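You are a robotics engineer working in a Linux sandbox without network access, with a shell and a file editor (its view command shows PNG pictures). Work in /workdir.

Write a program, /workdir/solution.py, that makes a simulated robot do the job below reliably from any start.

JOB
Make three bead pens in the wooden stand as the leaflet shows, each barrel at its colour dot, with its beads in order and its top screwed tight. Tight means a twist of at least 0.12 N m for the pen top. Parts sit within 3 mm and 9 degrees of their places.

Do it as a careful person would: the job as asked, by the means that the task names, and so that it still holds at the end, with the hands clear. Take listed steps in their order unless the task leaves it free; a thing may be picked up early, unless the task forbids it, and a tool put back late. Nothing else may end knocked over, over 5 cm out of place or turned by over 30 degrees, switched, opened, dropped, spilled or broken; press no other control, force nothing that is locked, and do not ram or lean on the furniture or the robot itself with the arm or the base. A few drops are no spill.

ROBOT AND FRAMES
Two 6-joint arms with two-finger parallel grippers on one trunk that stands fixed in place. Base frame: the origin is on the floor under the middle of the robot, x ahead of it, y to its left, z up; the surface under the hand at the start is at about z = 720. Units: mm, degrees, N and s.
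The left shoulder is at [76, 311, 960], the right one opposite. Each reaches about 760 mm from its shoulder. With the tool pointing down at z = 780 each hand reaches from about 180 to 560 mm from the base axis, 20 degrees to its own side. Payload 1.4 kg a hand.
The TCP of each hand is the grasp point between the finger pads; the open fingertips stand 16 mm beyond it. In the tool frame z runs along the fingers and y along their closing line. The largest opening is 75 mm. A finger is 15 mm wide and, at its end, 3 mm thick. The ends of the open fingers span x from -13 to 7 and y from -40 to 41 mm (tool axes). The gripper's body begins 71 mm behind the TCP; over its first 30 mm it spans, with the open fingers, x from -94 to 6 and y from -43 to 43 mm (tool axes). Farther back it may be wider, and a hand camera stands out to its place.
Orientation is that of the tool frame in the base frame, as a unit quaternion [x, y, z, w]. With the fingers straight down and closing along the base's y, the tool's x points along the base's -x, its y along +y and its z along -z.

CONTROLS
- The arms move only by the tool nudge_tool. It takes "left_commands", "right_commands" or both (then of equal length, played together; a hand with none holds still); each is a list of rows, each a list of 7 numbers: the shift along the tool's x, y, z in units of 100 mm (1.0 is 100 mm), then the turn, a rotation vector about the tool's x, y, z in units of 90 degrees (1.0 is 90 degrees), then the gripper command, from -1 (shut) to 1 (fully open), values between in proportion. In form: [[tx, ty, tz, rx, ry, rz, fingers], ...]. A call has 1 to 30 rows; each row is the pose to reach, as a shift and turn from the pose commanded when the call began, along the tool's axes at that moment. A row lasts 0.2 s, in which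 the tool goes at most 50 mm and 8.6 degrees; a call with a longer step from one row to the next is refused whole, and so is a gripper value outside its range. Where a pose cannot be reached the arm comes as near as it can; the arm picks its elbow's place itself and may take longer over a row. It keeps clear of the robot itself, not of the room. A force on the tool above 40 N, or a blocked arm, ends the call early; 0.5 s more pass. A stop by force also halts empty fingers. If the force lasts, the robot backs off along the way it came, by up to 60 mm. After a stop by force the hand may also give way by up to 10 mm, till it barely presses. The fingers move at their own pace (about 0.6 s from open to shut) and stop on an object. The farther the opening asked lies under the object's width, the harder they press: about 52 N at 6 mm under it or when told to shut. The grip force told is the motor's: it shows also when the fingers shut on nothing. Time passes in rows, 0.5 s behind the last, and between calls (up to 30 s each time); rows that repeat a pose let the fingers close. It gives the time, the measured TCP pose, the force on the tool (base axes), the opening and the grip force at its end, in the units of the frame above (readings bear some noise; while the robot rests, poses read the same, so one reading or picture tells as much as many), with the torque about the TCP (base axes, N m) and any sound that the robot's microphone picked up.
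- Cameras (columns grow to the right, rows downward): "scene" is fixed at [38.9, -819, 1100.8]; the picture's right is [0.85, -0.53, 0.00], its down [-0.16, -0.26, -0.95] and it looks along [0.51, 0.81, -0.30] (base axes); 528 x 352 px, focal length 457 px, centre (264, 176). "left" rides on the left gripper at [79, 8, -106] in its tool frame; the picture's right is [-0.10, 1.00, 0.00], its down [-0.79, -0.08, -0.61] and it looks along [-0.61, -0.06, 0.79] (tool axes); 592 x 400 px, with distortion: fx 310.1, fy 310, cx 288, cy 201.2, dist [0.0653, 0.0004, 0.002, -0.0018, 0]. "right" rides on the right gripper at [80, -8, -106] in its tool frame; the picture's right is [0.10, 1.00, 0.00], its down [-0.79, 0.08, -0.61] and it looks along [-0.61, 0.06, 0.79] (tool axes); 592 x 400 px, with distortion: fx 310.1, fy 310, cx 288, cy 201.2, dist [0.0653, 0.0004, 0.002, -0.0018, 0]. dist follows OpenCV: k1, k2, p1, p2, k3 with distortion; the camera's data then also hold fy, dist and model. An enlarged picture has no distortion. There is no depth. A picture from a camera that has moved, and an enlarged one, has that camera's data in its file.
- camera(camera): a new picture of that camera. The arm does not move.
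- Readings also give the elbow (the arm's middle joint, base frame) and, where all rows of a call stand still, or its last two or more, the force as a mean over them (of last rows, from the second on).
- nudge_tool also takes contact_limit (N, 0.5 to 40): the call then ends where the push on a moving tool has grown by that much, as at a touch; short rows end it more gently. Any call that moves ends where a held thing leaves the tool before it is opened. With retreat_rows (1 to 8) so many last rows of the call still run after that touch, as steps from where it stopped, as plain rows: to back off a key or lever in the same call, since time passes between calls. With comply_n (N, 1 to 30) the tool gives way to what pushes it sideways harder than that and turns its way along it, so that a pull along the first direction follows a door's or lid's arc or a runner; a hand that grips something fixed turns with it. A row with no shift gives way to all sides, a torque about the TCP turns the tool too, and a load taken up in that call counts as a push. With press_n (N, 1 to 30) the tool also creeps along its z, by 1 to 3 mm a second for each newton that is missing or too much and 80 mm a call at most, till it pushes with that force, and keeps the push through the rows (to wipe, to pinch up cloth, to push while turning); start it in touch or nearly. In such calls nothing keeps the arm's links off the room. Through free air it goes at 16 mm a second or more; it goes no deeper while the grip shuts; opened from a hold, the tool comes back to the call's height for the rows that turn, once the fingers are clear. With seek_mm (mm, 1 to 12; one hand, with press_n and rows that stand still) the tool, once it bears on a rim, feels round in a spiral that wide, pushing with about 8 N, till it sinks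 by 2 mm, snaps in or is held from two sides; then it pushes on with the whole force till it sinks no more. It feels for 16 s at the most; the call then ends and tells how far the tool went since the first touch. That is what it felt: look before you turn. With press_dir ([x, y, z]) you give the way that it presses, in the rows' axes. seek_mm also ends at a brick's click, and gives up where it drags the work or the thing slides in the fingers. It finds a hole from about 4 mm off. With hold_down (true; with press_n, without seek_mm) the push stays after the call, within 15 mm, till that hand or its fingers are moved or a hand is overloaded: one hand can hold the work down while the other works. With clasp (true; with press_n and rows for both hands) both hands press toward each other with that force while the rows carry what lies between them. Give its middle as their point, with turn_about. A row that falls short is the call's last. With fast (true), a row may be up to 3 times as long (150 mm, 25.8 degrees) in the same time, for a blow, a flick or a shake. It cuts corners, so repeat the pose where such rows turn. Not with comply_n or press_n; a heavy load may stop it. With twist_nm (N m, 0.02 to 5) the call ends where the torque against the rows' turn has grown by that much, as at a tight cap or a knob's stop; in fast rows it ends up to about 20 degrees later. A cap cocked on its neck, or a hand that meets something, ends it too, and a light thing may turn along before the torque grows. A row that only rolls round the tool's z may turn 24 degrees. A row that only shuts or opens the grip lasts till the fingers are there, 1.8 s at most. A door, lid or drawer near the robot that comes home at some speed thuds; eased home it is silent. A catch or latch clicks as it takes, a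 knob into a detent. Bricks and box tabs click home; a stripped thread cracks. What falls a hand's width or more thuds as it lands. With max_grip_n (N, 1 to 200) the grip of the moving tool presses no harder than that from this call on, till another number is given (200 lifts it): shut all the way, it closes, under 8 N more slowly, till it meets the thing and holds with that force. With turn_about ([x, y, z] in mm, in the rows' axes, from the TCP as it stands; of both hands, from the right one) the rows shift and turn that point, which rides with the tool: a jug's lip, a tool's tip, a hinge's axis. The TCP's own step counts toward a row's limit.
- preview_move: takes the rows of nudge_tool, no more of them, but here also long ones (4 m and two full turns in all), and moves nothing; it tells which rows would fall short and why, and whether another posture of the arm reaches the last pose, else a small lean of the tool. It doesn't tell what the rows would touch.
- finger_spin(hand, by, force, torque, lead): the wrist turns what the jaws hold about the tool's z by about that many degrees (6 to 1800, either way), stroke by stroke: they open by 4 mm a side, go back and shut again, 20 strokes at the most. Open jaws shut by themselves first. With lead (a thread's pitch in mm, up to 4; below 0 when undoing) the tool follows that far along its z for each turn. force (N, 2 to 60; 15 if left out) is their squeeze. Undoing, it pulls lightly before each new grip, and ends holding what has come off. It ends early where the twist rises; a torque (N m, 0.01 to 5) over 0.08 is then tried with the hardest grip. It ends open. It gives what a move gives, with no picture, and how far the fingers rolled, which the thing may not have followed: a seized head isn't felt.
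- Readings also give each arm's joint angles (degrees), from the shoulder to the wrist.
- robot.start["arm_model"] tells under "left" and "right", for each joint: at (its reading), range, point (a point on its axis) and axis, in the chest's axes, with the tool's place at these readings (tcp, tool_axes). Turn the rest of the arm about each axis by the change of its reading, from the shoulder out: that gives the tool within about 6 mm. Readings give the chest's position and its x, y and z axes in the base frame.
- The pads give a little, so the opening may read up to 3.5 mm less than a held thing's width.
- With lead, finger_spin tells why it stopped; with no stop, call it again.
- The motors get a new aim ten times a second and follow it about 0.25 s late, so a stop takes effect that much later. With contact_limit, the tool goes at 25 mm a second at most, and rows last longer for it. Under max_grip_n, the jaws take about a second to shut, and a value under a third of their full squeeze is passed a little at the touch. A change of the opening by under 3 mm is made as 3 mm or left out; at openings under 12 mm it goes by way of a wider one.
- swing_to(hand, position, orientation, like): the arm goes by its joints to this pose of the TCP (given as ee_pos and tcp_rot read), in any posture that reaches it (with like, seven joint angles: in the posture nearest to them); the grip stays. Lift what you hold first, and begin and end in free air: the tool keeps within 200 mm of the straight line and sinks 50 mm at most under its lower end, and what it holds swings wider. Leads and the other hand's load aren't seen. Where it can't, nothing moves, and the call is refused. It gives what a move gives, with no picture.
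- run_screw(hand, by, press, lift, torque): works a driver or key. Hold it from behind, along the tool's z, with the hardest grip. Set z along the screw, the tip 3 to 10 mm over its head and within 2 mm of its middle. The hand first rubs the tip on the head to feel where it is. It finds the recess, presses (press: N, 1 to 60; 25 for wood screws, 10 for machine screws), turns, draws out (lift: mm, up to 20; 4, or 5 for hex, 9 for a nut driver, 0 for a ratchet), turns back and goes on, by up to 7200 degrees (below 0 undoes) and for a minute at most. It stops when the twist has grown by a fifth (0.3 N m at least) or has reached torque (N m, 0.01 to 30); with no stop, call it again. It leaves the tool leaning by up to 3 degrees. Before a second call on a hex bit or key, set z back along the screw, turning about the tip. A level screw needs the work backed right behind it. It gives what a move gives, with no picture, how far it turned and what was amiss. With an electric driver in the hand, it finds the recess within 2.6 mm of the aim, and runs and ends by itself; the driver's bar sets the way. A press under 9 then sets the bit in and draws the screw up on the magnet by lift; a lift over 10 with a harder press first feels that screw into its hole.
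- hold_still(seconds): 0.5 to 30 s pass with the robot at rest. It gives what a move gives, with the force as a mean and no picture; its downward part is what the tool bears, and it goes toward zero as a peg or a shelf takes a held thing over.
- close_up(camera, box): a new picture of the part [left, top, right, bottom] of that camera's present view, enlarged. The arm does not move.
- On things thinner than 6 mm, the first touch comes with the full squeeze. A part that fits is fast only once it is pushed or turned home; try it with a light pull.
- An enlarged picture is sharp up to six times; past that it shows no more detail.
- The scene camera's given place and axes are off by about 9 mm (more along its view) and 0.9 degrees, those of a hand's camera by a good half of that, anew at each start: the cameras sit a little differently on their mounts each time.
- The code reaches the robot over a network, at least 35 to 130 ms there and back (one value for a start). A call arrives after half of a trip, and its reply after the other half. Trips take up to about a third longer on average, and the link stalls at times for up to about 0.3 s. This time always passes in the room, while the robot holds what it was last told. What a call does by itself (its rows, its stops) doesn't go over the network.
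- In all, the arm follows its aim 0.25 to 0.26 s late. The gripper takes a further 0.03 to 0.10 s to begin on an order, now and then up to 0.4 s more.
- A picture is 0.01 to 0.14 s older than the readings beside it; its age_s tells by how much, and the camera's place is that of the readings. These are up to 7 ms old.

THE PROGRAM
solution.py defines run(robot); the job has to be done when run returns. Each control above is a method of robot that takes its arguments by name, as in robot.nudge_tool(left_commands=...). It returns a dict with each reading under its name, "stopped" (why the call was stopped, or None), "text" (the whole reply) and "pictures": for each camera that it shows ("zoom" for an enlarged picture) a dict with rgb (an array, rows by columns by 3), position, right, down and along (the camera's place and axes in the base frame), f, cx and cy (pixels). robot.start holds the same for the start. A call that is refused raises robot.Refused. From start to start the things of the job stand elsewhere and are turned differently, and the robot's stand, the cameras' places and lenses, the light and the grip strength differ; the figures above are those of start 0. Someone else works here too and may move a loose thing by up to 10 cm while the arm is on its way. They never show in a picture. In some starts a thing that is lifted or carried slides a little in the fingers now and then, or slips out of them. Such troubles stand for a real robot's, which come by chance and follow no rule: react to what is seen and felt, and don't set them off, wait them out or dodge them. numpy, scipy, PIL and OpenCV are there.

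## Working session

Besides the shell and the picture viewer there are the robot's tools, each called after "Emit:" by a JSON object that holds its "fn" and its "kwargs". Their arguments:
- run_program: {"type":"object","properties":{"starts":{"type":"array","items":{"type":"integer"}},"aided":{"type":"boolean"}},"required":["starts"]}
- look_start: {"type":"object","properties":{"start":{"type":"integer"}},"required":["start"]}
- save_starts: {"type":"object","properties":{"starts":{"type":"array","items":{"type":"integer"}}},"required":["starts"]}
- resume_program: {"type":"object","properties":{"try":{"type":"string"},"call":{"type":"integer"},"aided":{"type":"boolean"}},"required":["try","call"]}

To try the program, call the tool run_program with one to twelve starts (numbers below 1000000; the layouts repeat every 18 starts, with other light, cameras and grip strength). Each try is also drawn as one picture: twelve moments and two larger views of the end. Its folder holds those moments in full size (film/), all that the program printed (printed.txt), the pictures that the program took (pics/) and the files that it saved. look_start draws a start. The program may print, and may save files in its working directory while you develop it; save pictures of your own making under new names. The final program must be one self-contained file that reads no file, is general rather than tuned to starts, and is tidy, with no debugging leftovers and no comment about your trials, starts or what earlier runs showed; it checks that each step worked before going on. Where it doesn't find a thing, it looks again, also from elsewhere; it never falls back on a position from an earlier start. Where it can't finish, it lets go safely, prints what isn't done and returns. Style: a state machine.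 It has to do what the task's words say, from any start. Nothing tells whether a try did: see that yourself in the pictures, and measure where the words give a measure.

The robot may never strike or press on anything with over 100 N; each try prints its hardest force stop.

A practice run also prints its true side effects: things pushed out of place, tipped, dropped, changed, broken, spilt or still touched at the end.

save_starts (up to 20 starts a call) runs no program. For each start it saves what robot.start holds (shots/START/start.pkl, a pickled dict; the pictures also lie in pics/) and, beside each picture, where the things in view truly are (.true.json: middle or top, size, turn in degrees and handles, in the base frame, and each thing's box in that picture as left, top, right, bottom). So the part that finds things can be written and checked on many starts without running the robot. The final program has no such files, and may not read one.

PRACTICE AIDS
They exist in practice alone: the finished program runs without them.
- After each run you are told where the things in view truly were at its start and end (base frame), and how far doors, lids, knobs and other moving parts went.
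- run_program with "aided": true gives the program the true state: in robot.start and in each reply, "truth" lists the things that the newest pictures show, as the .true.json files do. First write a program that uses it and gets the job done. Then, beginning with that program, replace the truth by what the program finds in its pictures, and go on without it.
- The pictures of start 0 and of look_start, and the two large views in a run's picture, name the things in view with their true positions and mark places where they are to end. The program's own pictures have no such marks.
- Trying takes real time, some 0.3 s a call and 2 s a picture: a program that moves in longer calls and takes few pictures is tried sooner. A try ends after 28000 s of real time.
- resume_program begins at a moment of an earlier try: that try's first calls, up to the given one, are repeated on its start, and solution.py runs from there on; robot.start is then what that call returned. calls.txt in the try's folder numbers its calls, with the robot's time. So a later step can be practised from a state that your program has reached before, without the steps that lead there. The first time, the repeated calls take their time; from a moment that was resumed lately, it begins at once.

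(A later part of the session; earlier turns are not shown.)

View /tmp/m.png

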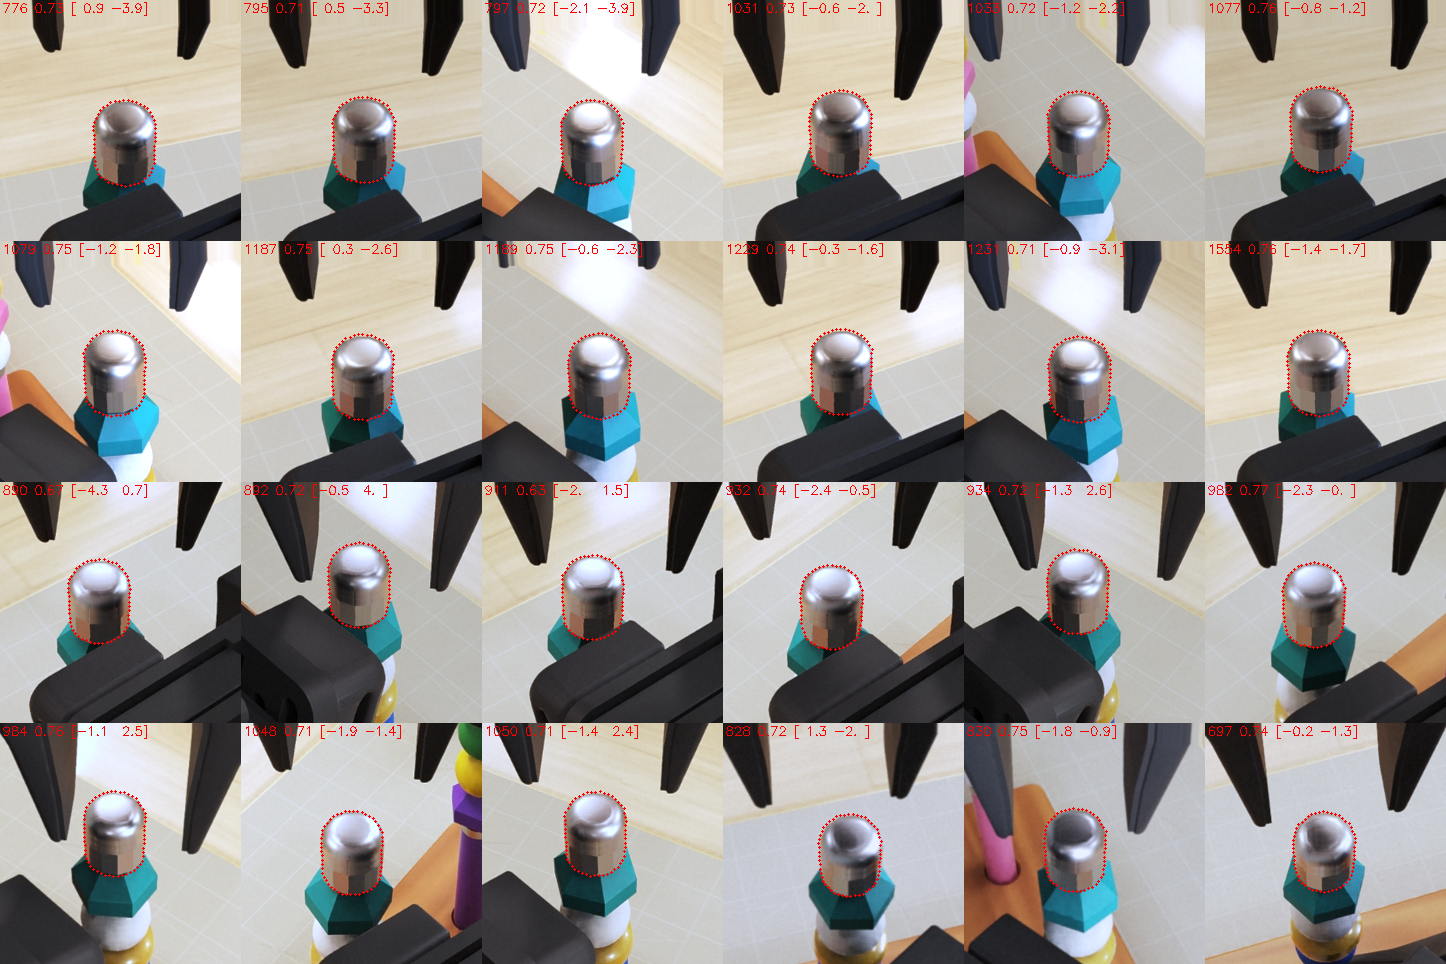

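```bash
cd /workdir; wc -l src/*.py dev/*.py | tail -60; cat b.sh; cat src/00_head.py src/05_things.py
```

```text
    74 src/00_head.py
   109 src/05_things.py
   398 src/10_arm.py
   185 src/20_view.py
   285 src/30_find.py
    81 src/40_calibrate.py
   227 src/50_room.py
   214 src/55_grips.py
   270 src/60_survey.py
   424 src/70_work.py
   162 src/80_job.py
    32 dev/an1.py
    42 dev/an2.py
    33 dev/arm0.py
     7 dev/calls.py
    25 dev/d1.py
    35 dev/d2.py
    22 dev/d3.py
    54 dev/data.py
    61 dev/devlib.py
    16 dev/e1.py
     9 dev/ed.py
    31 dev/g1.py
    46 dev/g2.py
    83 dev/hooks.py
     9 dev/jl.py
     7 dev/jq.py
    26 dev/kin.py
    38 dev/ld.py
    18 dev/ld2.py
    35 dev/lib0.py
    40 dev/ms.py
    11 dev/notes.py
    55 dev/p1.py
    11 dev/pics.py
    13 dev/pp.py
    15 dev/r1.py
    15 dev/r2.py
    27 dev/s1.py
     6 dev/s2.py
    18 dev/s3.py
    16 dev/s4.py
    27 dev/s5.py
    12 dev/sheet.py
     7 dev/sn.py
    25 dev/st1.py
    24 dev/st2.py
    17 dev/st3.py
    53 dev/t_barrel.py
    36 dev/t_barrel0.py
    91 dev/t_bead.py
    21 dev/t_motion.py
    29 dev/t_pen.py
    14 dev/t_screw.py
    17 dev/t_survey.py
     9 dev/t_survey2.py
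    20 dev/th.py
  3687 total
#!/bin/bash
cd /workdir; cat src/[0-8]*.py "$@" > solution.py; python3 -m py_compile solution.py
"""Makes three bead pens in the wooden stand, in the order of the leaflet.

Units are mm and degrees, in the robot's base frame.
"""
import itertools
import re
from dataclasses import dataclass, field
from functools import cached_property

import cv2
import numpy as np
from scipy.spatial import cKDTree
from scipy.spatial.transform import Rotation

UP = np.array([0.0, 0.0, 1.0])


class Trouble(Exception):
    """A step did not work; the state machine decides what follows."""


def unit(v):
    return v / np.linalg.norm(v, axis=-1, keepdims=True)


def wrap(angle, period=360.0):
    return (angle + period / 2) % period - period / 2


def heading(v):
    return np.degrees(np.arctan2(v[..., 1], v[..., 0]))


def level(angle):
    """The level unit vector with this heading."""
    a = np.radians(angle)
    return np.stack([np.cos(a), np.sin(a), np.zeros_like(a)], axis=-1)


def turn(axis, angle):
    """Rotation matrices about one unit axis, for one angle or many."""
    x, y, z = axis
    cross = np.array([[0, -z, y], [z, 0, -x], [-y, x, 0]])
    a = np.radians(np.asarray(angle, float))[..., None, None]
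    return np.eye(3) + np.sin(a) * cross + (1 - np.cos(a)) * (cross @ cross)


def spin(rotvec):
    return Rotation.from_rotvec(rotvec, degrees=True).as_matrix()


def rotvec(matrix):
    return Rotation.from_matrix(matrix).as_rotvec(degrees=True)


def frame(axis):
    """The least turn that takes the upright to this axis."""
    hinge = np.cross(UP, axis) + [1e-9, 0, 0]
    return turn(unit(hinge), np.degrees(np.arccos(np.clip(axis[2], -1, 1))))


def circle(radius, z=0.0, count=24, start=0.0):
    return radius * level(start + np.arange(count) * 360 / count) + z * UP


def attitude(yaw, tilt):
    """Tool axes with level jaws and the fingers leaning from straight down toward the heading yaw."""
    return turn(UP, yaw) @ turn((0, -1, 0), tilt) @ np.diag([-1.0, 1.0, -1.0])


def yaw_and_tilt(axes):
    yaw = heading(axes[:, 1]) - 90
    return wrap(yaw), np.degrees(np.arctan2(axes[:, 2] @ level(yaw), -axes[2, 2]))


# ---------------------------------------------------------------- the things of the job

TABLE_Z = 720.0
MAT_Z = 726.0
BENCH = np.array([[140.0, -640.0], [760.0, 640.0]])


@dataclass(frozen=True)
class Shape:
    """A part with its axis along z: the profile lists (radius, height above its middle)."""
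    width: float
    height: float
    profile: tuple
    sides: int = 24

    def hull(self, facing=0.0):
        return np.vstack([circle(r, z, self.sides, facing + 180 / self.sides) for r, z in self.profile])

    @property
    def mouth(self):
        """How far from the middle the bore begins."""
        return self.height / 2 - 0.7


def mirrored(*profile):
    return tuple((r, side * z) for r, z in profile for side in (1, -1))


ROUND = Shape(16.0, 14.0, mirrored((8, 0), (7.7, 2.1), (6.9, 4.0), (5.6, 5.7), (3.9, 7)))
FACETED = Shape(16.0, 14.0, mirrored((9.2, 2.3), (4.8, 7)), 6)
FLAT = Shape(18.0, 8.0, mirrored((9, 1.4), (7.4, 2.9), (4.5, 4)))
CAP = Shape(12.0, 14.0, ((6.1, -7), (6.1, 4.3), (5.5, 5.8), (4.2, 7)), 12)
BORE = 1.9

# Shape and colour (relative to the mat) of each kind of loose part.
KINDS = {
    "white": (ROUND, (0.98, 1.02, 1.12)),
    "red": (ROUND, (0.80, 0.15, 0.17)),
    "blue": (ROUND, (0.20, 0.39, 0.89)),
    "yellow": (ROUND, (0.98, 0.89, 0.22)),
    "green": (ROUND, (0.29, 0.66, 0.35)),
    "pink": (FACETED, (0.99, 0.62, 0.86)),
    "teal": (FACETED, (0.16, 0.60, 0.65)),
    "purple": (FACETED, (0.52, 0.29, 0.84)),
    "gold": (FLAT, (0.99, 0.90, 0.46)),
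    "black": (FLAT, (0.21, 0.21, 0.24)),
    "top": (CAP, (0.85, 0.83, 0.86)),
}

# What goes on each barrel, from the bottom up.
LEAFLET = {
    "pink": ("white", "pink", "gold", "red", "top"),
    "teal": ("blue", "gold", "white", "teal", "top"),
    "purple": ("purple", "yellow", "green", "black", "top"),
}

STAND_TOP_Z = 766.0
SOCKET_FLOOR_Z = 732.0
SOCKET_RADIUS = 5.25
SOCKET_PITCH = 70.0
DOT_FROM_SOCKET = np.array([-27.0, 0.0, -15.0])
BARREL_RADIUS = 5.0
BARREL_LENGTH = 84.0
ROD_RADIUS = 1.5
ROD_LENGTH = 56.0
COLLAR = 4.0
NIB = 14.0

# Corners of what is fixed round the stand: x and y from its middle, z from the floor.
MAT = np.array([[-160, -419, TABLE_Z - 50], [116, 419, MAT_Z]])
TABLE = np.array([[-208, -900, TABLE_Z - 50], [400, 900, TABLE_Z]])
FIXTURES = np.array([
    [[-28, -106, MAT_Z], [28, 106, STAND_TOP_Z]],
    [[-35, -112, MAT_Z], [35, 112, MAT_Z + 10]],
    [[64, -347, MAT_Z], [96, -193, MAT_Z + 24]],
    [[-90, 480, TABLE_Z], [170, 720, TABLE_Z + 110]],
    [[215, -900, TABLE_Z], [600, 900, TABLE_Z + 380]],
])
RACK = np.array([80.0, -270.0, MAT_Z])
PINS = np.array([(x, y, MAT_Z) for x in (-110, -50, 10) for y in (190, 245, 300)])

# The slab that the arms stand on, and how far from it the robot wants its readings to stay.
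PLATE = np.array([[-194, -424, 809], [155, 424, 855]])
PLATE_MARGIN = 11.0

# A finger in the tool's frame: the rear corner of its tip, and (z, x of its front edge, thickness) up to its root.
FINGERTIP = np.array([6.0, 1.4, 16.0])
HEEL = FINGERTIP * [1, 0, 1]
TIP_WIDTH = 11.0
FINGER = ((16, -5, 3), (12, -9, 4), (7, -14, 5.5), (0, -21, 7), (-7, -28, 9.5), (-14, -35, 13), (-21, -42, 16.5),
          (-29, -51, 20), (-36, -61, 23), (-44, -78, 27), (-51, -92, 29), (-62, -92, 29))

# How far under its neck a barrel is carried.
BARREL_GRIP = 15.0

# Where between the pads a barrel is held still, and at which tilt and height.
HOLD_POINT = np.array([1.0, 0.0, 12.0])
HOLD_TILT = 71.0
HOLD_Z = 786.0

# How far below a top's middle the fingers reach when they turn it, and how wide they open to go back.
TURN_RISE = 4.0
TURN_OPENING = 21.0

# The twist that makes a top tight (N m), how far it is turned on against that, and how far at most in all.
TIGHT = 0.12
FIRM_TURN = 230.0
MOST_TURN = 2300.0
```

```bash
cd /workdir; cat src/10_arm.py
```

```text
# ---------------------------------------------------------------- arms

JOINTS = [0, 1, 3, 4, 5, 6]
BACKLASH = np.array([0.15, 0.04, 0.03, 0.03, 0.07, 0.05])
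FRICTION_LAG = np.array([0.40, 1.20, 0.70, 0.85, 0.70, 0.70])
PULSE_LIMIT = np.array([0.0, 0.55, 0.45, 0.55, 0.55, 0.55])
FULL_OPENING = 75.0
STRETCHED = 68.0


class Chain:
    """Kinematics of one arm; every method takes one set of joint angles or many."""

    def __init__(self, model, chest, chest_axes):
        self.zero = np.array(model["at"])[JOINTS]
        self.limits = np.array(model["range"])[JOINTS]
        self.points = chest + np.array(model["point"])[JOINTS] @ chest_axes
        self.axes = unit(np.array(model["axis"])[JOINTS] @ chest_axes)
        self.tcp = chest + np.array(model["tcp"]) @ chest_axes
        self.tool = Rotation.from_matrix((np.array(model["tool_axes"]) @ chest_axes).T).as_matrix()
        self.base = self.points[0] * [1, 1, 0]

    def links(self, q):
        rot, shift = np.broadcast_to(np.eye(3), q.shape[:-1] + (3, 3)), 0.0
        axes, points = [], []
        for j in range(6):
            axes.append(rot @ self.axes[j])
            points.append(rot @ self.points[j] + shift)
            rot = rot @ turn(self.axes[j], q[..., j] - self.zero[j])
            shift = points[j] - rot @ self.points[j]
        return rot @ self.tcp + shift, rot @ self.tool, np.stack(axes, -2), np.stack(points, -2)

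    def pose(self, q):
        return self.links(q)[:2]

    def jacobian(self, q, point=np.zeros(3)):
        """Shift (mm) of a point of the tool and turn (degrees) of the tool per degree of each joint."""
        p, rot, axes, points = self.links(q)
        arms = (p + rot @ point)[..., None, :] - points
        return np.concatenate([np.radians(np.cross(axes, arms)), axes], -1).swapaxes(-1, -2)

    def load(self, q):
        """Rough torque of gravity on each joint, N m."""
        p, rot, axes, points = self.links(q)
        masses = [(1, 1.2, points[..., 1:3, :].mean(-2)), (2, 1.0, points[..., 2:4, :].mean(-2)),
                  (3, 0.45, points[..., 4, :]), (5, 1.0, p + rot @ [-35.0, 0.0, -110.0])]
        return sum((np.arange(6) <= last) * (axes * np.cross(at[..., None, :] - points, -UP)).sum(-1) * kg
                   for last, kg, at in masses) * 9.81e-3

    def solve(self, p, rot):
        """Elbow-up joint angles for tool poses, and by how much they miss."""
        p, rot = np.asarray(p, float), np.asarray(rot, float)
        shape = np.broadcast_shapes(p.shape[:-1], rot.shape[:-2])
        q = np.broadcast_to([0.0, 25.0, 95.0, 30.0, 90.0, 0.0], shape + (6,)).copy()
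        q[..., 0] = self.axes[0, 2] * heading(p - 120 * rot[..., 2] - self.base)
        weight = np.array([1, 1, 1, 4, 4, 4.0])
        for _ in range(40):
            at, axes = self.pose(q)
            twist = rotvec((rot @ axes.swapaxes(-1, -2)).reshape(-1, 3, 3)).reshape(shape + (3,))
            miss = np.concatenate([p - at, twist], -1) * weight
            if np.abs(miss).max() < 0.01:
                break
            jac = self.jacobian(q) * weight[:, None]
            normal = jac.swapaxes(-1, -2) @ jac + 0.02 * np.eye(6)
            step = np.linalg.solve(normal, jac.swapaxes(-1, -2) @ miss[..., None])[..., 0]
            step *= 25 / np.maximum(np.abs(step).max(-1, keepdims=True), 25)
            q = np.clip(q + step, self.limits[:, 0], self.limits[:, 1])
        return q, np.linalg.norm(miss, axis=-1)


class Arm:
    """One arm with its gripper, driven joint by joint so that friction and sag can be made up for.

    q are the joint readings, aim the commanded joint angles, and errors the
    calibrated differences between the readings and the true arm. A wary arm
    asks before each move how far the robot would let it go.
    """

    # Joint offsets, joint flex, tool shift, camera shift, camera turn.
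    USUAL_ERRORS = np.r_[np.zeros(6), 0, 0.04, 0.04, 0.3, 0.3, 0, np.zeros(9)]
    ERROR_SPREAD = np.r_[[0.7, 0.8, 1.0, 2.0, 2.0, 2.5], [1e-3, 0.05, 0.05, 0.4, 0.6, 1e-3],
                         [0.8] * 3, [6.0] * 3, [0.8] * 3]

    def __init__(self, robot, side):
        self.robot, self.side = robot, side
        self.sign = 1 if side == "left" else -1
        start = robot.start
        self.chain = Chain(start["arm_model"][side], np.array(start["chest position"]),
                           np.array(start["chest axes"]))
        picture, tool = start["pictures"][side], Rotation.from_quat(start[side + "_tcp_rot"]).as_matrix()
        self.lens = {key: picture[key] for key in ("f", "cx", "cy")}
        self.frame_size = np.array(picture["rgb"].shape[1::-1])
        self.mount_at = tool.T @ (picture["position"] - np.array(start[side + "_ee_pos"]))
        self.mount_axes = tool.T @ camera_axes(picture)
        self.white = np.array([205.0, 197.0, 185.0])
        self.errors = self.USUAL_ERRORS.copy()
        self.lag = np.array([-FRICTION_LAG, FRICTION_LAG])
        self.kick = np.zeros((2, 6))
        self.slack = np.zeros(6)
        self.q = self.chain.zero.copy()
        self.aim = self.q.copy()
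        self.in_step = self.creeping = self.wary = False
        self.read(start)
        self.opening = self.width

    # ---- readings

    def read(self, reply):
        self.reply = reply
        self.width = reply[self.side + "_grip_width"]
        self.squeeze = reply[self.side + "_grip_force"]
        self.force = np.array(reply[self.side + "_force"])
        self.torque = np.array(reply[self.side + "_ft_torque"])
        angles = np.array(reply[self.side + "_joint angles"])[JOINTS]
        axes = Rotation.from_quat(reply[self.side + "_tcp_rot"]).as_matrix()
        self.note(self.fit_joints(angles, np.array(reply[self.side + "_ee_pos"]), axes))

    def fit_joints(self, angles, p, axes):
        """The joint angles that agree best with their own readings and with that of the tool's pose."""
        at, rot = self.chain.pose(angles)
        design = np.vstack([self.chain.jacobian(angles) / 0.06, np.eye(6) / 0.04])
        miss = np.r_[p - at, rotvec(axes @ rot.T), np.zeros(6)] / 0.06
        return angles + np.linalg.lstsq(design, miss, rcond=None)[0]

    def note(self, q):
        self.slack = np.clip(self.slack + q - self.q, -BACKLASH, BACKLASH)
        self.q = q

    def bend(self, q, errors=None):
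        errors = self.errors if errors is None else errors
        return errors[:6] + errors[6:12] * self.chain.load(q)

    def true_pose(self, q, errors=None):
        errors = self.errors if errors is None else errors
        p, rot = self.chain.pose(q + self.bend(q, errors))
        return p + rot @ errors[12:15], rot

    def camera_pose(self, q, errors=None):
        errors = self.errors if errors is None else errors
        p, rot = self.true_pose(q, errors)
        return p + rot @ (self.mount_at + errors[15:18]), rot @ self.mount_axes @ spin(errors[18:21])

    def pose(self):
        return self.true_pose(self.q - self.slack)

    @property
    def yaw(self):
        return yaw_and_tilt(self.pose()[1])[0]

    def locate(self, point):
        p, rot = self.pose()
        return p + rot @ point

    def joints_for(self, p, rot):
        q, miss = self.chain.solve(p - rot @ self.errors[12:15], rot)
        return q - self.bend(q), miss

    # ---- commands

    def rows(self, aims):
        p0, rot0 = self.chain.pose(self.aim)
        p, rot = self.chain.pose(np.asarray(aims))
        jaws = np.full(len(p), np.clip(2 * self.opening / FULL_OPENING - 1, -1, 1))
        return np.c_[(p - p0) @ rot0 / 100, rotvec(rot0.T @ rot) / 90, jaws].tolist()

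    def resync(self):
        """Makes the commanded pose known; where the robot refuses that, it is a guess until the next time."""
        self.aim = self.q + self.lag.mean(0)
        p, rot = self.chain.pose(self.aim)
        try:
            self.read(self.robot.swing_to(hand=self.side, position=p.tolist(),
                                          orientation=Rotation.from_matrix(rot).as_quat().tolist(),
                                          like=np.insert(self.aim, 2, 0).tolist()))
            self.in_step = True
        except self.robot.Refused:
            self.in_step = False

    def allowed(self, aims):
        """How many of these aims the robot would reach before it holds the arm back."""
        text = self.robot.preview_move(**{self.side + "_commands": self.rows(aims)})["text"]
        short = re.search(r"fall short: row (\d+)", text)
        return int(short[1]) - 1 if short else len(aims)

    def play(self, aims, **options):
        """Runs the joint aims as rows; tells whether all of them were reached."""
        aims = np.clip(aims, self.chain.limits[:, 0] + 0.2, self.chain.limits[:, 1] - 0.2)
        rows, last = [], self.aim
        for aim in aims:
            (p0, p1), (rot0, rot1) = self.chain.pose(np.array([last, aim]))
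            count = int(max(np.linalg.norm(p1 - p0) / 45, np.linalg.norm(rotvec(rot0.T @ rot1)) / 7.8)) + 1
            rows += [last + (aim - last) * k / count for k in range(1, count + 1)]
            last = aim
        for first in range(0, len(rows), 30):
            batch = rows[first:first + 30]
            count = self.allowed(batch) if self.wary else len(batch)
            whole = count == len(batch)
            if not whole:
                batch = batch[:min(count, 28)] + [([self.aim] + batch)[count]] * 2
            reply = self.robot.nudge_tool(**{self.side + "_commands": self.rows(batch)}, **options)
            self.aim = batch[-1]
            self.read(reply)
            if reply["stopped"] or "out of reach" in reply["text"]:
                self.resync()
                return False
            if not whole:
                return False
        return True

    def rest(self):
        """Lets the arm come to rest after a longer move, and reads where it has got to."""
        if self.creeping:
            self.read(self.robot.hold_still(seconds=0.5))
            self.creeping = False

    def follow(self, path, opening=None, **options):
        """Follows a joint path, leading each joint by its friction lag; the fingers go to opening first."""
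        aims, at, way = [], self.q.copy(), np.zeros(6)
        if opening is not None:
            self.opening, aims = opening, [self.aim] * 2
        for q in path:
            moves = np.abs(q - at) > 0.2
            way = np.where(moves, np.sign(q - at), way)
            at = np.where(moves, q, at)
            aims.append(q + self.lead(way))
        before, self.creeping = self.q, True
        if not self.play(aims + [aims[-1]] * 2, **options):
            return False
        for j in np.flatnonzero(way):
            if len(path) < 3 or abs(path[-1][j] - path[-3][j]) > 0.3:
                if abs(self.q[j] - before[j]) > 0.3:
                    self.learn(j, way[j], self.aim[j] - self.q[j], 0.4)
                    self.slack[j] = way[j] * BACKLASH[j]
        return True

    def lead(self, way):
        return self.lag.mean(0) + way * (self.lag[1] - self.lag[0]) / 2

    def learn(self, j, way, lag, rate):
        change = rate * np.clip(lag - self.lag[int(way > 0), j], -0.8, 0.8)
        self.lag[int(way > 0), j] += change
        self.lag[int(way < 0), j] += change / 2
        middle, half = self.lag[:, j].mean(), np.ptp(self.lag[:, j]) / 2
        self.lag[:, j] = middle + np.array([-1, 1]) * np.clip(half, 0.5 * FRICTION_LAG[j], 1.7 * FRICTION_LAG[j])

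    def resting_aim(self):
        """The nearest aim at which no joint is about to slip."""
        middle, half = self.lag.mean(0), (self.lag[1] - self.lag[0]) / 2
        return self.q + middle + np.clip(self.aim - self.q - middle, -0.3 * half, 0.3 * half)

    def trim(self, step):
        """Turns joints by small steps: a short pulse makes a stuck joint slip only a little."""
        way, before = np.sign(step), self.q
        side = (way > 0).astype(int), np.arange(6)
        rest, edge = self.resting_aim(), self.q + self.lead(way)
        large = np.abs(step) > PULSE_LIMIT
        small = (way != 0) & ~large
        pulse = rest + (edge + way * self.kick[side] + step - rest) / 0.62
        held = np.where(large, edge + step - 0.08 * way * FRICTION_LAG, rest)
        after = np.where(large, edge + step - 0.4 * way * FRICTION_LAG, rest + step / 2)
        aims = [held] * (3 * large.any()) + [np.where(small, pulse, held), after, after]
        if not self.play(aims):
            return False
        moved = (self.q - before) * way
        for j in np.flatnonzero(large):
            self.learn(j, way[j], held[j] - self.q[j], 0.5)
        short = np.where(moved < 0.04, 0.18, np.clip(0.6 * (np.abs(step) - moved), -0.25, 0.1))
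        self.kick[side] = np.clip(self.kick[side] + small * short, -0.6, 0.8)
        for j in np.flatnonzero((way == 0) & (np.abs(self.q - before) > 0.12)):
            self.lag[:, j] -= np.clip(self.q[j] - before[j], -0.25, 0.25)
        return True

    def settle(self, goal, axes, point=np.zeros(3), way=UP, across=0.6, along=1.0, tries=14):
        """Brings a point of the tool to goal, within one tolerance along way and one across it."""
        scale = np.eye(6) / 2.5
        scale[:3, :3] = np.outer(way, way) / along + (np.eye(3) - np.outer(way, way)) / across
        effort = np.array([5.0, 2.5, 2.5, 0.8, 0.6, 1.0])
        least = np.array([0.25, 0.08, 0.12, 0.04, 0.04, 0.4])
        for _ in range(tries):
            p, rot = self.pose()
            miss = scale @ np.r_[goal - p - rot @ point, rotvec(axes @ rot.T)]
            rise = miss[:3] @ way
            if max(np.linalg.norm(miss[:3] - rise * way), abs(rise), np.abs(miss[3:]).max() / 1.3) < 1:
                return True
            jac = scale @ self.chain.jacobian(self.q, point)
            free = np.ones(6, bool)
            while True:
                step = np.linalg.solve((jac * free).T @ (jac * free) + np.diag(0.1 * effort ** 2),
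                                       (jac * free).T @ miss)
                worth = np.where(free, np.abs(step) / least, np.inf)
                if worth.min() > 1 or free.sum() == 1:
                    break
                free[worth.argmin()] = False
            if not self.trim(step + np.sign(step) * BACKLASH - free * self.slack):
                return False
        return False

    def arc(self, point, q=None):
        """How a point of the tool moves when the shoulder alone lowers it by 1 mm."""
        way = self.chain.jacobian(self.q if q is None else q, point)[:3, 1]
        return way / -way[2]

    def dip(self, depth, point, pace=2.5, again=False):
        """Lowers a point of the tool by the shoulder alone, so that no other joint slips; tells how far it went."""
        shoulder, height = np.arange(6) == 1, self.locate(point)[2]
        step = shoulder * depth / -self.chain.jacobian(self.q, point)[2, 1]
        edge = np.where(shoulder, self.q + self.lead(np.sign(step)), self.resting_aim())
        if self.q[2] < STRETCHED:
            edge[2] = self.q[2] - 0.25 * np.sign(depth)
        edge = self.aim if again else edge
        shares = np.linspace(0, 1, int(abs(depth) / pace) + 2)[1:]
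        self.play([edge + share * step for share in np.r_[shares, 1.0]])
        return height - self.locate(point)[2]

    def hover(self, goal, rot, point, height, across, along=2.5):
        """Brings a point of the tool to where a dip by height will take it to goal."""
        arc = self.arc(point, self.joints_for(goal - rot @ point, rot)[0])
        gate = goal - height * arc
        if np.linalg.norm(self.locate(point) - gate) > 8:
            self.go((gate - rot @ point, *yaw_and_tilt(rot)), pace=6)
        return self.settle(gate, rot, point, unit(arc), across, along)

    def sink(self, depth, point, patience=3):
        """Dips by depth even if the shoulder starts late; tells whether nothing stopped it."""
        gone = self.dip(depth, point, pace=2.0)
        while gone < depth - 0.8 and patience:
            step = self.dip(3.0, point, again=True)
            gone, patience = gone + step, patience - (step < 1.2)
        return patience > 0

    def touch_down(self, point, z):
        """Sinks a point of the tool to a height, and on from there until something stops it."""
        self.dip(self.locate(point)[2] - z, point, pace=2.0)
        stalls = 0
        while stalls < (1 if self.force[2] > 3.5 else 3) and self.locate(point)[2] > z - 12:
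            stalls = stalls + 1 if self.dip(3.0, point, again=True) < 1.2 else 0

    def route(self, stops, pace=25.0):
        """Joint path through (position, yaw, tilt) stops, curving round the arm's base, and its misses."""
        def polar(p, yaw, tilt):
            out = p - self.chain.base
            return np.array([np.hypot(*out[:2]), heading(out), p[2], wrap(yaw - heading(out)), tilt])

        p, rot = self.pose()
        last, knots = polar(p, *yaw_and_tilt(rot)), []
        for stop in stops:
            knot = polar(*stop)
            change = knot - last
            length = np.linalg.norm([change[0], np.radians(change[1]) * knot[0], change[2]])
            count = int(max(length / pace, np.hypot(change[1] + change[3], change[4]) / 5.5)) + 1
            knots += [last + change * k / count for k in range(1, count + 1)]
            last = knot
        radius, azimuth, z, yaw, tilt = np.array(knots).T
        points = self.chain.base + radius[:, None] * level(azimuth) + z[:, None] * UP
        return self.joints_for(points, attitude(azimuth + yaw, tilt))

    def go(self, *stops, pace=25.0, **options):
        return self.follow(self.route(stops, pace)[0], **options)

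    def shift(self, step, pace=10.0):
        p, rot = self.pose()
        return self.go((p + step, *yaw_and_tilt(rot)), pace=pace)

    def pivot(self, centre, point, yaw, tilt, **options):
        """Turns the tool about the upright through centre, where a point of it stays; gives how far it may turn."""
        start = self.yaw
        sweep = wrap(yaw - start)
        rot = attitude(start + np.linspace(0, sweep, int(abs(sweep) / 7) + 2)[1:], tilt)
        whole = self.follow(self.joints_for(centre - rot @ point, rot)[0], **options)
        return yaw if whole else self.yaw - 3 * np.sign(sweep)

    def grip(self, opening, **options):
        self.opening = opening
        return self.play([self.resting_aim()] * 3, **options)

    def twist(self, centre):
        """The torque on the tool about the upright through centre, N m."""
        return self.torque[2] + np.cross(self.pose()[0] - centre, self.force)[2] / 1000

    # ---- pictures

    def look(self, zoom=1.0, at=None, centre=None):
        """A picture without distortion, enlarged round a point of the room or a pixel of the full view."""
        self.rest()
        half = self.frame_size / zoom / 2
        if at is not None:
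            p, axes = self.camera_pose(self.q - self.slack)
            local = (at - p) @ axes
            centre = [self.lens["cx"], self.lens["cy"]] + self.lens["f"] * local[:2] / max(local[2], 1.0)
        centre = np.clip(half if centre is None else centre, half, self.frame_size - half)
        box = np.rint(np.r_[centre - half, centre + half]).astype(int).tolist()
        picture = self.robot.close_up(camera=self.side, box=box)["pictures"]["zoom"]
        return View(self, self.q - self.slack, picture)


def camera_axes(picture):
    return Rotation.from_matrix(np.c_[picture["right"], picture["down"], picture["along"]]).as_matrix()
```

```bash
cd /workdir; cat src/80_job.py; cat dev/hooks.py dev/r2.py
```

```text
# ---------------------------------------------------------------- the job, as a state machine

MOST_SETBACKS = 7


class Job(Worker):
    """Each state is a method that returns the next state; any trouble leads to the state recover."""

    def __init__(self, robot):
        super().__init__(robot)
        self.faults = (Trouble, robot.Refused)
        self.pen = self.kind = self.part = self.stance = None
        self.last_seen = None
        self.setbacks = 0
        self.given_up = []

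    def run(self):
        state = self.look_round
        while state:
            try:
                dbg('STATE', state.__name__, self.pen and self.pen.colour, self.kind, max(arm.reply['time_s'] for arm in self.arms))
                HOOK(self, state)
                state = state()
            except self.faults as trouble:
                print("Trouble:", trouble)
                dbg('TROUBLE', trouble)
                self.setbacks += 1
                state = self.recover if self.setbacks < MOST_SETBACKS + 3 else self.finish

    def look_round(self):
        self.survey()
        return self.choose

    def choose(self):
        """Goes by the leaflet: the barrels, the beads layer by layer, the tops, and then the screwing."""
        pens = [pen for pen in self.room.pens if not pen.tight and pen not in self.given_up]
        if not pens:
            return self.finish
        self.pen = min(pens, key=lambda pen: pen.seated + pen.layers)
        self.kind = ("barrel", *LEAFLET[self.pen.colour], None)[self.pen.seated + self.pen.layers]
        self.setbacks, self.last_seen = 0, self.pen.socket.at
        return self.locate

    def locate(self):
        if self.kind is None:
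            return self.screw
        if self.kind == "barrel":
            return self.fetch_barrel
        if not self.listed(self.kind):
            self.look_everywhere(self.kind)
        return self.fetch

    def look_again(self):
        """Finds out what has become of a bead or top that is no longer where it was listed."""
        self.look_near(self.kind, self.last_seen)
        return self.locate

    def fetch_barrel(self):
        self.part = next((barrel for barrel in self.room.barrels if barrel.kind == self.pen.colour), None)
        grip = self.part and barrel_grip(self.room, self.part, self.pen)
        if not grip:
            raise Trouble("the %s barrel cannot be taken" % self.pen.colour)
        self.park(self.room.other(grip.arm))
        self.take_barrel(self.part, grip)
        return self.place

    def fetch(self):
        """Takes the handiest part of the kind that is due; one that lies badly is first moved."""
        plans = [(plan_grip(self.room, part, self.pen), part) for part in self.listed(self.kind)]
        grip, self.part = min(plans, key=lambda plan: plan[0].cost if plan[0] else np.inf)
        self.last_seen = self.part.centre
        for again in (False, True):
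            if grip is None:
                raise Trouble("the %s part is out of reach" % self.kind)
            dbg('grip', self.kind, grip.direct, grip.arm.side, self.part.centre, grip.yaw, grip.tilt, grip.last_tilt, grip.cost)
            self.park(self.room.other(grip.arm))
            self.confirm(self.part, self.reach_for(self.part, grip))
            if again or self.part.suits(grip.yaw):
                break
            grip = plan_grip(self.room, self.part, self.pen)
        self.take(self.part, grip)
        return self.place if grip.direct else self.move

    def move(self):
        self.last_seen = self.set_down(self.pen)
        self.setbacks += 1
        return self.look_again if self.setbacks < MOST_SETBACKS else self.recover

    def place(self):
        self.last_seen = self.pen.socket.at
        if self.kind == "barrel":
            self.seat(self.pen)
        else:
            self.thread(self.pen)
        return self.check

    def check(self):
        """Looks whether the part has come to its place, with either hand's camera and then from elsewhere."""
        pen = self.pen
        middle = pen.filled(pen.layers) if pen.seated else pen.neck
        for arm, swing in [(self.watcher, None)] + [(arm, -40) for arm in self.arms]:
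            if swing is not None:
                self.park(self.room.other(arm))
                if not self.face(arm, middle, self.azimuth(arm, middle) + swing * arm.sign, 45, 220, ignore=[pen]):
                    continue
            if self.shows_next(pen, arm.look(3.5, at=middle)):
                pen.layers += pen.seated
                pen.seated = True
                return self.choose
        raise Trouble("the %s part is not on the %s pen" % (self.kind, pen.colour))

    def screw(self):
        choices = stances(self.room, self.pen)
        if not choices:
            raise Trouble("the hands cannot both reach the %s pen" % self.pen.colour)
        self.stance = choices[min(self.setbacks // 2, len(choices) - 1)]
        dbg('stance', self.stance.holder.side, self.stance.yaw, self.stance.tilt, self.stance.first, self.stance.last)
        self.park(self.stance.turner)
        self.hold_barrel(self.pen, self.stance)
        self.tighten(self.pen, self.stance)
        self.leave_pen(self.stance)
        self.stance = None
        return self.choose

    def recover(self):
        """Frees the hands, and tries the step again or gives its pen up."""
        if self.stance:
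            stance, self.stance = self.stance, None
            self.leave_pen(stance)
        if self.held:
            self.held.arm.shift(25 * UP, pace=5)
            if self.held.lost:
                self.last_seen, self.held = self.held.arm.pose()[0], None
            elif self.kind == "barrel":
                return self.place
            else:
                return self.move
        if self.pen is None:
            return self.look_round
        if self.setbacks >= MOST_SETBACKS:
            self.given_up.append(self.pen)
            return self.choose
        if self.kind not in KINDS:
            return self.locate
        self.room.parts = [part for part in self.room.parts if part is not self.part]
        return self.look_again

    def finish(self):
        for arm in self.arms:
            try:
                self.park(arm)
            except self.faults:
                print("The %s hand could not be taken home." % arm.side)
        done = [pen.colour for pen in self.room.pens if pen.tight]
        for colour in LEAFLET:
            if colour not in done:
                print("Not done: the %s pen." % colour)


def run(robot):
    Job(robot).run()

import pickle,time,os,io
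np.set_printoptions(precision=2,suppress=True,linewidth=160)
VIEWS=[]; CALLS=[]; TAG=['']; ARMS={}
_vi=View.__init__
def _vinit(self,arm,q,picture):
    _vi(self,arm,q,picture)
    VIEWS.append(dict(side=arm.side,q=q.copy(),errors=arm.errors.copy(),white=arm.white.copy(),width=arm.width,pic={k:v for k,v in picture.items() if k!='rgb'},t=arm.reply['time_s'],tag=caller(),call=COUNT[0]))
View.__init__=_vinit
COUNT=[0]
_rd=Arm.read
def _read(self,reply):
    _rd(self,reply); p,rot=self.pose()
    if CALLS: CALLS[-1].update(side=self.side,p=p,yt=np.array(yaw_and_tilt(rot)),q=self.q.copy(),aim=self.aim.copy(),aimp=self.true_pose(self.aim)[0],force=self.force,torque=np.array(reply[self.side+'_ft_torque']),w=self.width,sq=self.squeeze)
Arm.read=_read
class Proxy:
    def __init__(s,robot): s._r=robot; s.start=robot.start; s.Refused=robot.Refused
    def __getattr__(s,name):
        f=getattr(s._r,name)
        def g(**k):
            COUNT[0]+=1
            fr=sys._getframe(1); st=[]
            while fr and len(st)<5: st.append(fr.f_code.co_name); fr=fr.f_back
            e=dict(n=COUNT[0],name=name,tag=TAG[0],stack='<'.join(st),rows=len(k.get('left_commands',k.get('right_commands',[])))); CALLS.append(e)
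            r=f(**k)
            e.update(t=r.get('time_s'),stopped=r.get('stopped'),notes=[l for l in r['text'].split('\n') if not l.startswith(('left_','right_','time_s','chest'))][:4] if name not in('close_up','camera') else [],truth=r.get('truth'))
            return r
        return g
import sys
def save_log(robot,**more):
    pickle.dump(dict(views=VIEWS,calls=CALLS,start=START[0],**more),open('log.pkl','wb'))
START=[None]
def wrap_robot(robot):
    START[0]=robot.start; return Proxy(robot)
def _names(): return {id(v):k for k,v in globals().items() if isinstance(v,(type,Shape)) and getattr(v,'__module__','')==View.__module__}
def snap(obj,label=''):
    names=_names()
    class P(pickle.Pickler):
        def persistent_id(s,o):
            if isinstance(o,Proxy): return 'robot'
            if isinstance(o,type) and o.__name__=='Refused': return 'refused'
            if isinstance(o,np.ndarray) and o.ndim==3 and o.dtype==np.uint8: return 'none'
            return names.get(id(o))
    with open('snap_%d.pkl'%COUNT[0],'wb') as f: P(f,4).dump((obj,COUNT[0],START[0]))
    if label: print('snap',COUNT[0],label)
def unsnap(robot,path):
    class U(pickle.Unpickler):
        def persistent_load(s,k): return robot if k=='robot' else robot.Refused if k=='refused' else None if k=='none' else globals()[k]
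        def find_class(s,m,n): return robot.Refused if n.endswith('Refused') else super().find_class(m,n)
    obj,COUNT[0],START[0]=U(open(path,'rb')).load(); return obj
def show(arm,tag=''):
    p,rot=arm.pose(); r=arm.reply
    print(tag,r['time_s'],arm.side[0],p,np.array(yaw_and_tilt(rot)),'F',arm.force,'w',arm.width,arm.squeeze,r['stopped'] or '')
def tell(robot,name,near,tag=''):
    for cam in ('left','right','scene'):
        T=robot.camera(camera=cam).get('truth') or []
        c=[t for t in T if name in t['name'] and np.linalg.norm(np.array(t['centre'])-near)<35]
        if c: break
    print('  truth',tag,[(t['name'],t['centre'],t['tilt'],t['yaw']) for t in c])
def resume(robot):
    import glob
    for f in sorted(glob.glob('/workdir/runs/*/snap_*.pkl'),key=os.path.getmtime)[::-1][:60]:
        try: obj=unsnap(robot,f)
        except Exception as e: continue
        if all(np.abs(np.array(robot.start[a.side+'_joint angles'])[JOINTS]-a.q).max()<0.6 for a in obj.arms) and abs(max(a.reply['time_s'] for a in obj.arms)-robot.start['time_s'])<3:
            print('resumed',f); return obj
    raise SystemExit('no snapshot')
DBG=[]
def dbg(*a):
    TAG[0]=' '.join(str(x) for x in a[:2] if isinstance(x,str))
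    line='%4d '%COUNT[0]+' '.join('%.2f'%x if isinstance(x,(float,np.floating)) else str(np.round(x,1)) if isinstance(x,np.ndarray) else str(x) for x in a)
    open('dbg.txt','a').write(line+'\n')
def caller():
    fr=sys._getframe(2)
    while fr.f_code.co_name in('look','<listcomp>','<genexpr>','_vinit'): fr=fr.f_back
    return fr.f_code.co_name
def STATE(arm):
    if 'truth' not in arm.reply: return
    v=arm.look(4,at=arm.locate(HEEL)-20*UP); T=CALLS[-1]['truth'] or []; p=arm.locate(HEEL)
    c=[t for t in T if np.linalg.norm(np.array(t['centre'])[:2]-p[:2])<20 and ('top' in t['name'] or 'barrel' in t['name'])]
    dbg('  st',[(t['name'][4],t['centre'],t['foot_top_z'],t['yaw']) for t in c])
def HOOK(job,state): pass
SHORT=0

class Abort(Exception): pass
_t0=time.time(); TROUBLES=[0]; ONLY=['teal']
def HOOK(job,state):
    n=state.__name__
    if n=='choose': snap(job); save_log(job.arms[0].robot)
    if n=='recover': TROUBLES[0]+=1
    if TROUBLES[0]>7: raise Abort('too many troubles')
    if n=='choose' and ONLY and all(p.layers==5 or p in job.given_up for p in job.room.pens):
        job.given_up+=[p for p in job.room.pens if p.colour not in ONLY]
def run(robot):
    robot=wrap_robot(robot)
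    try: Job(robot).run()
    except Abort as e: print('ABORT',e)
    finally: save_log(robot)
```

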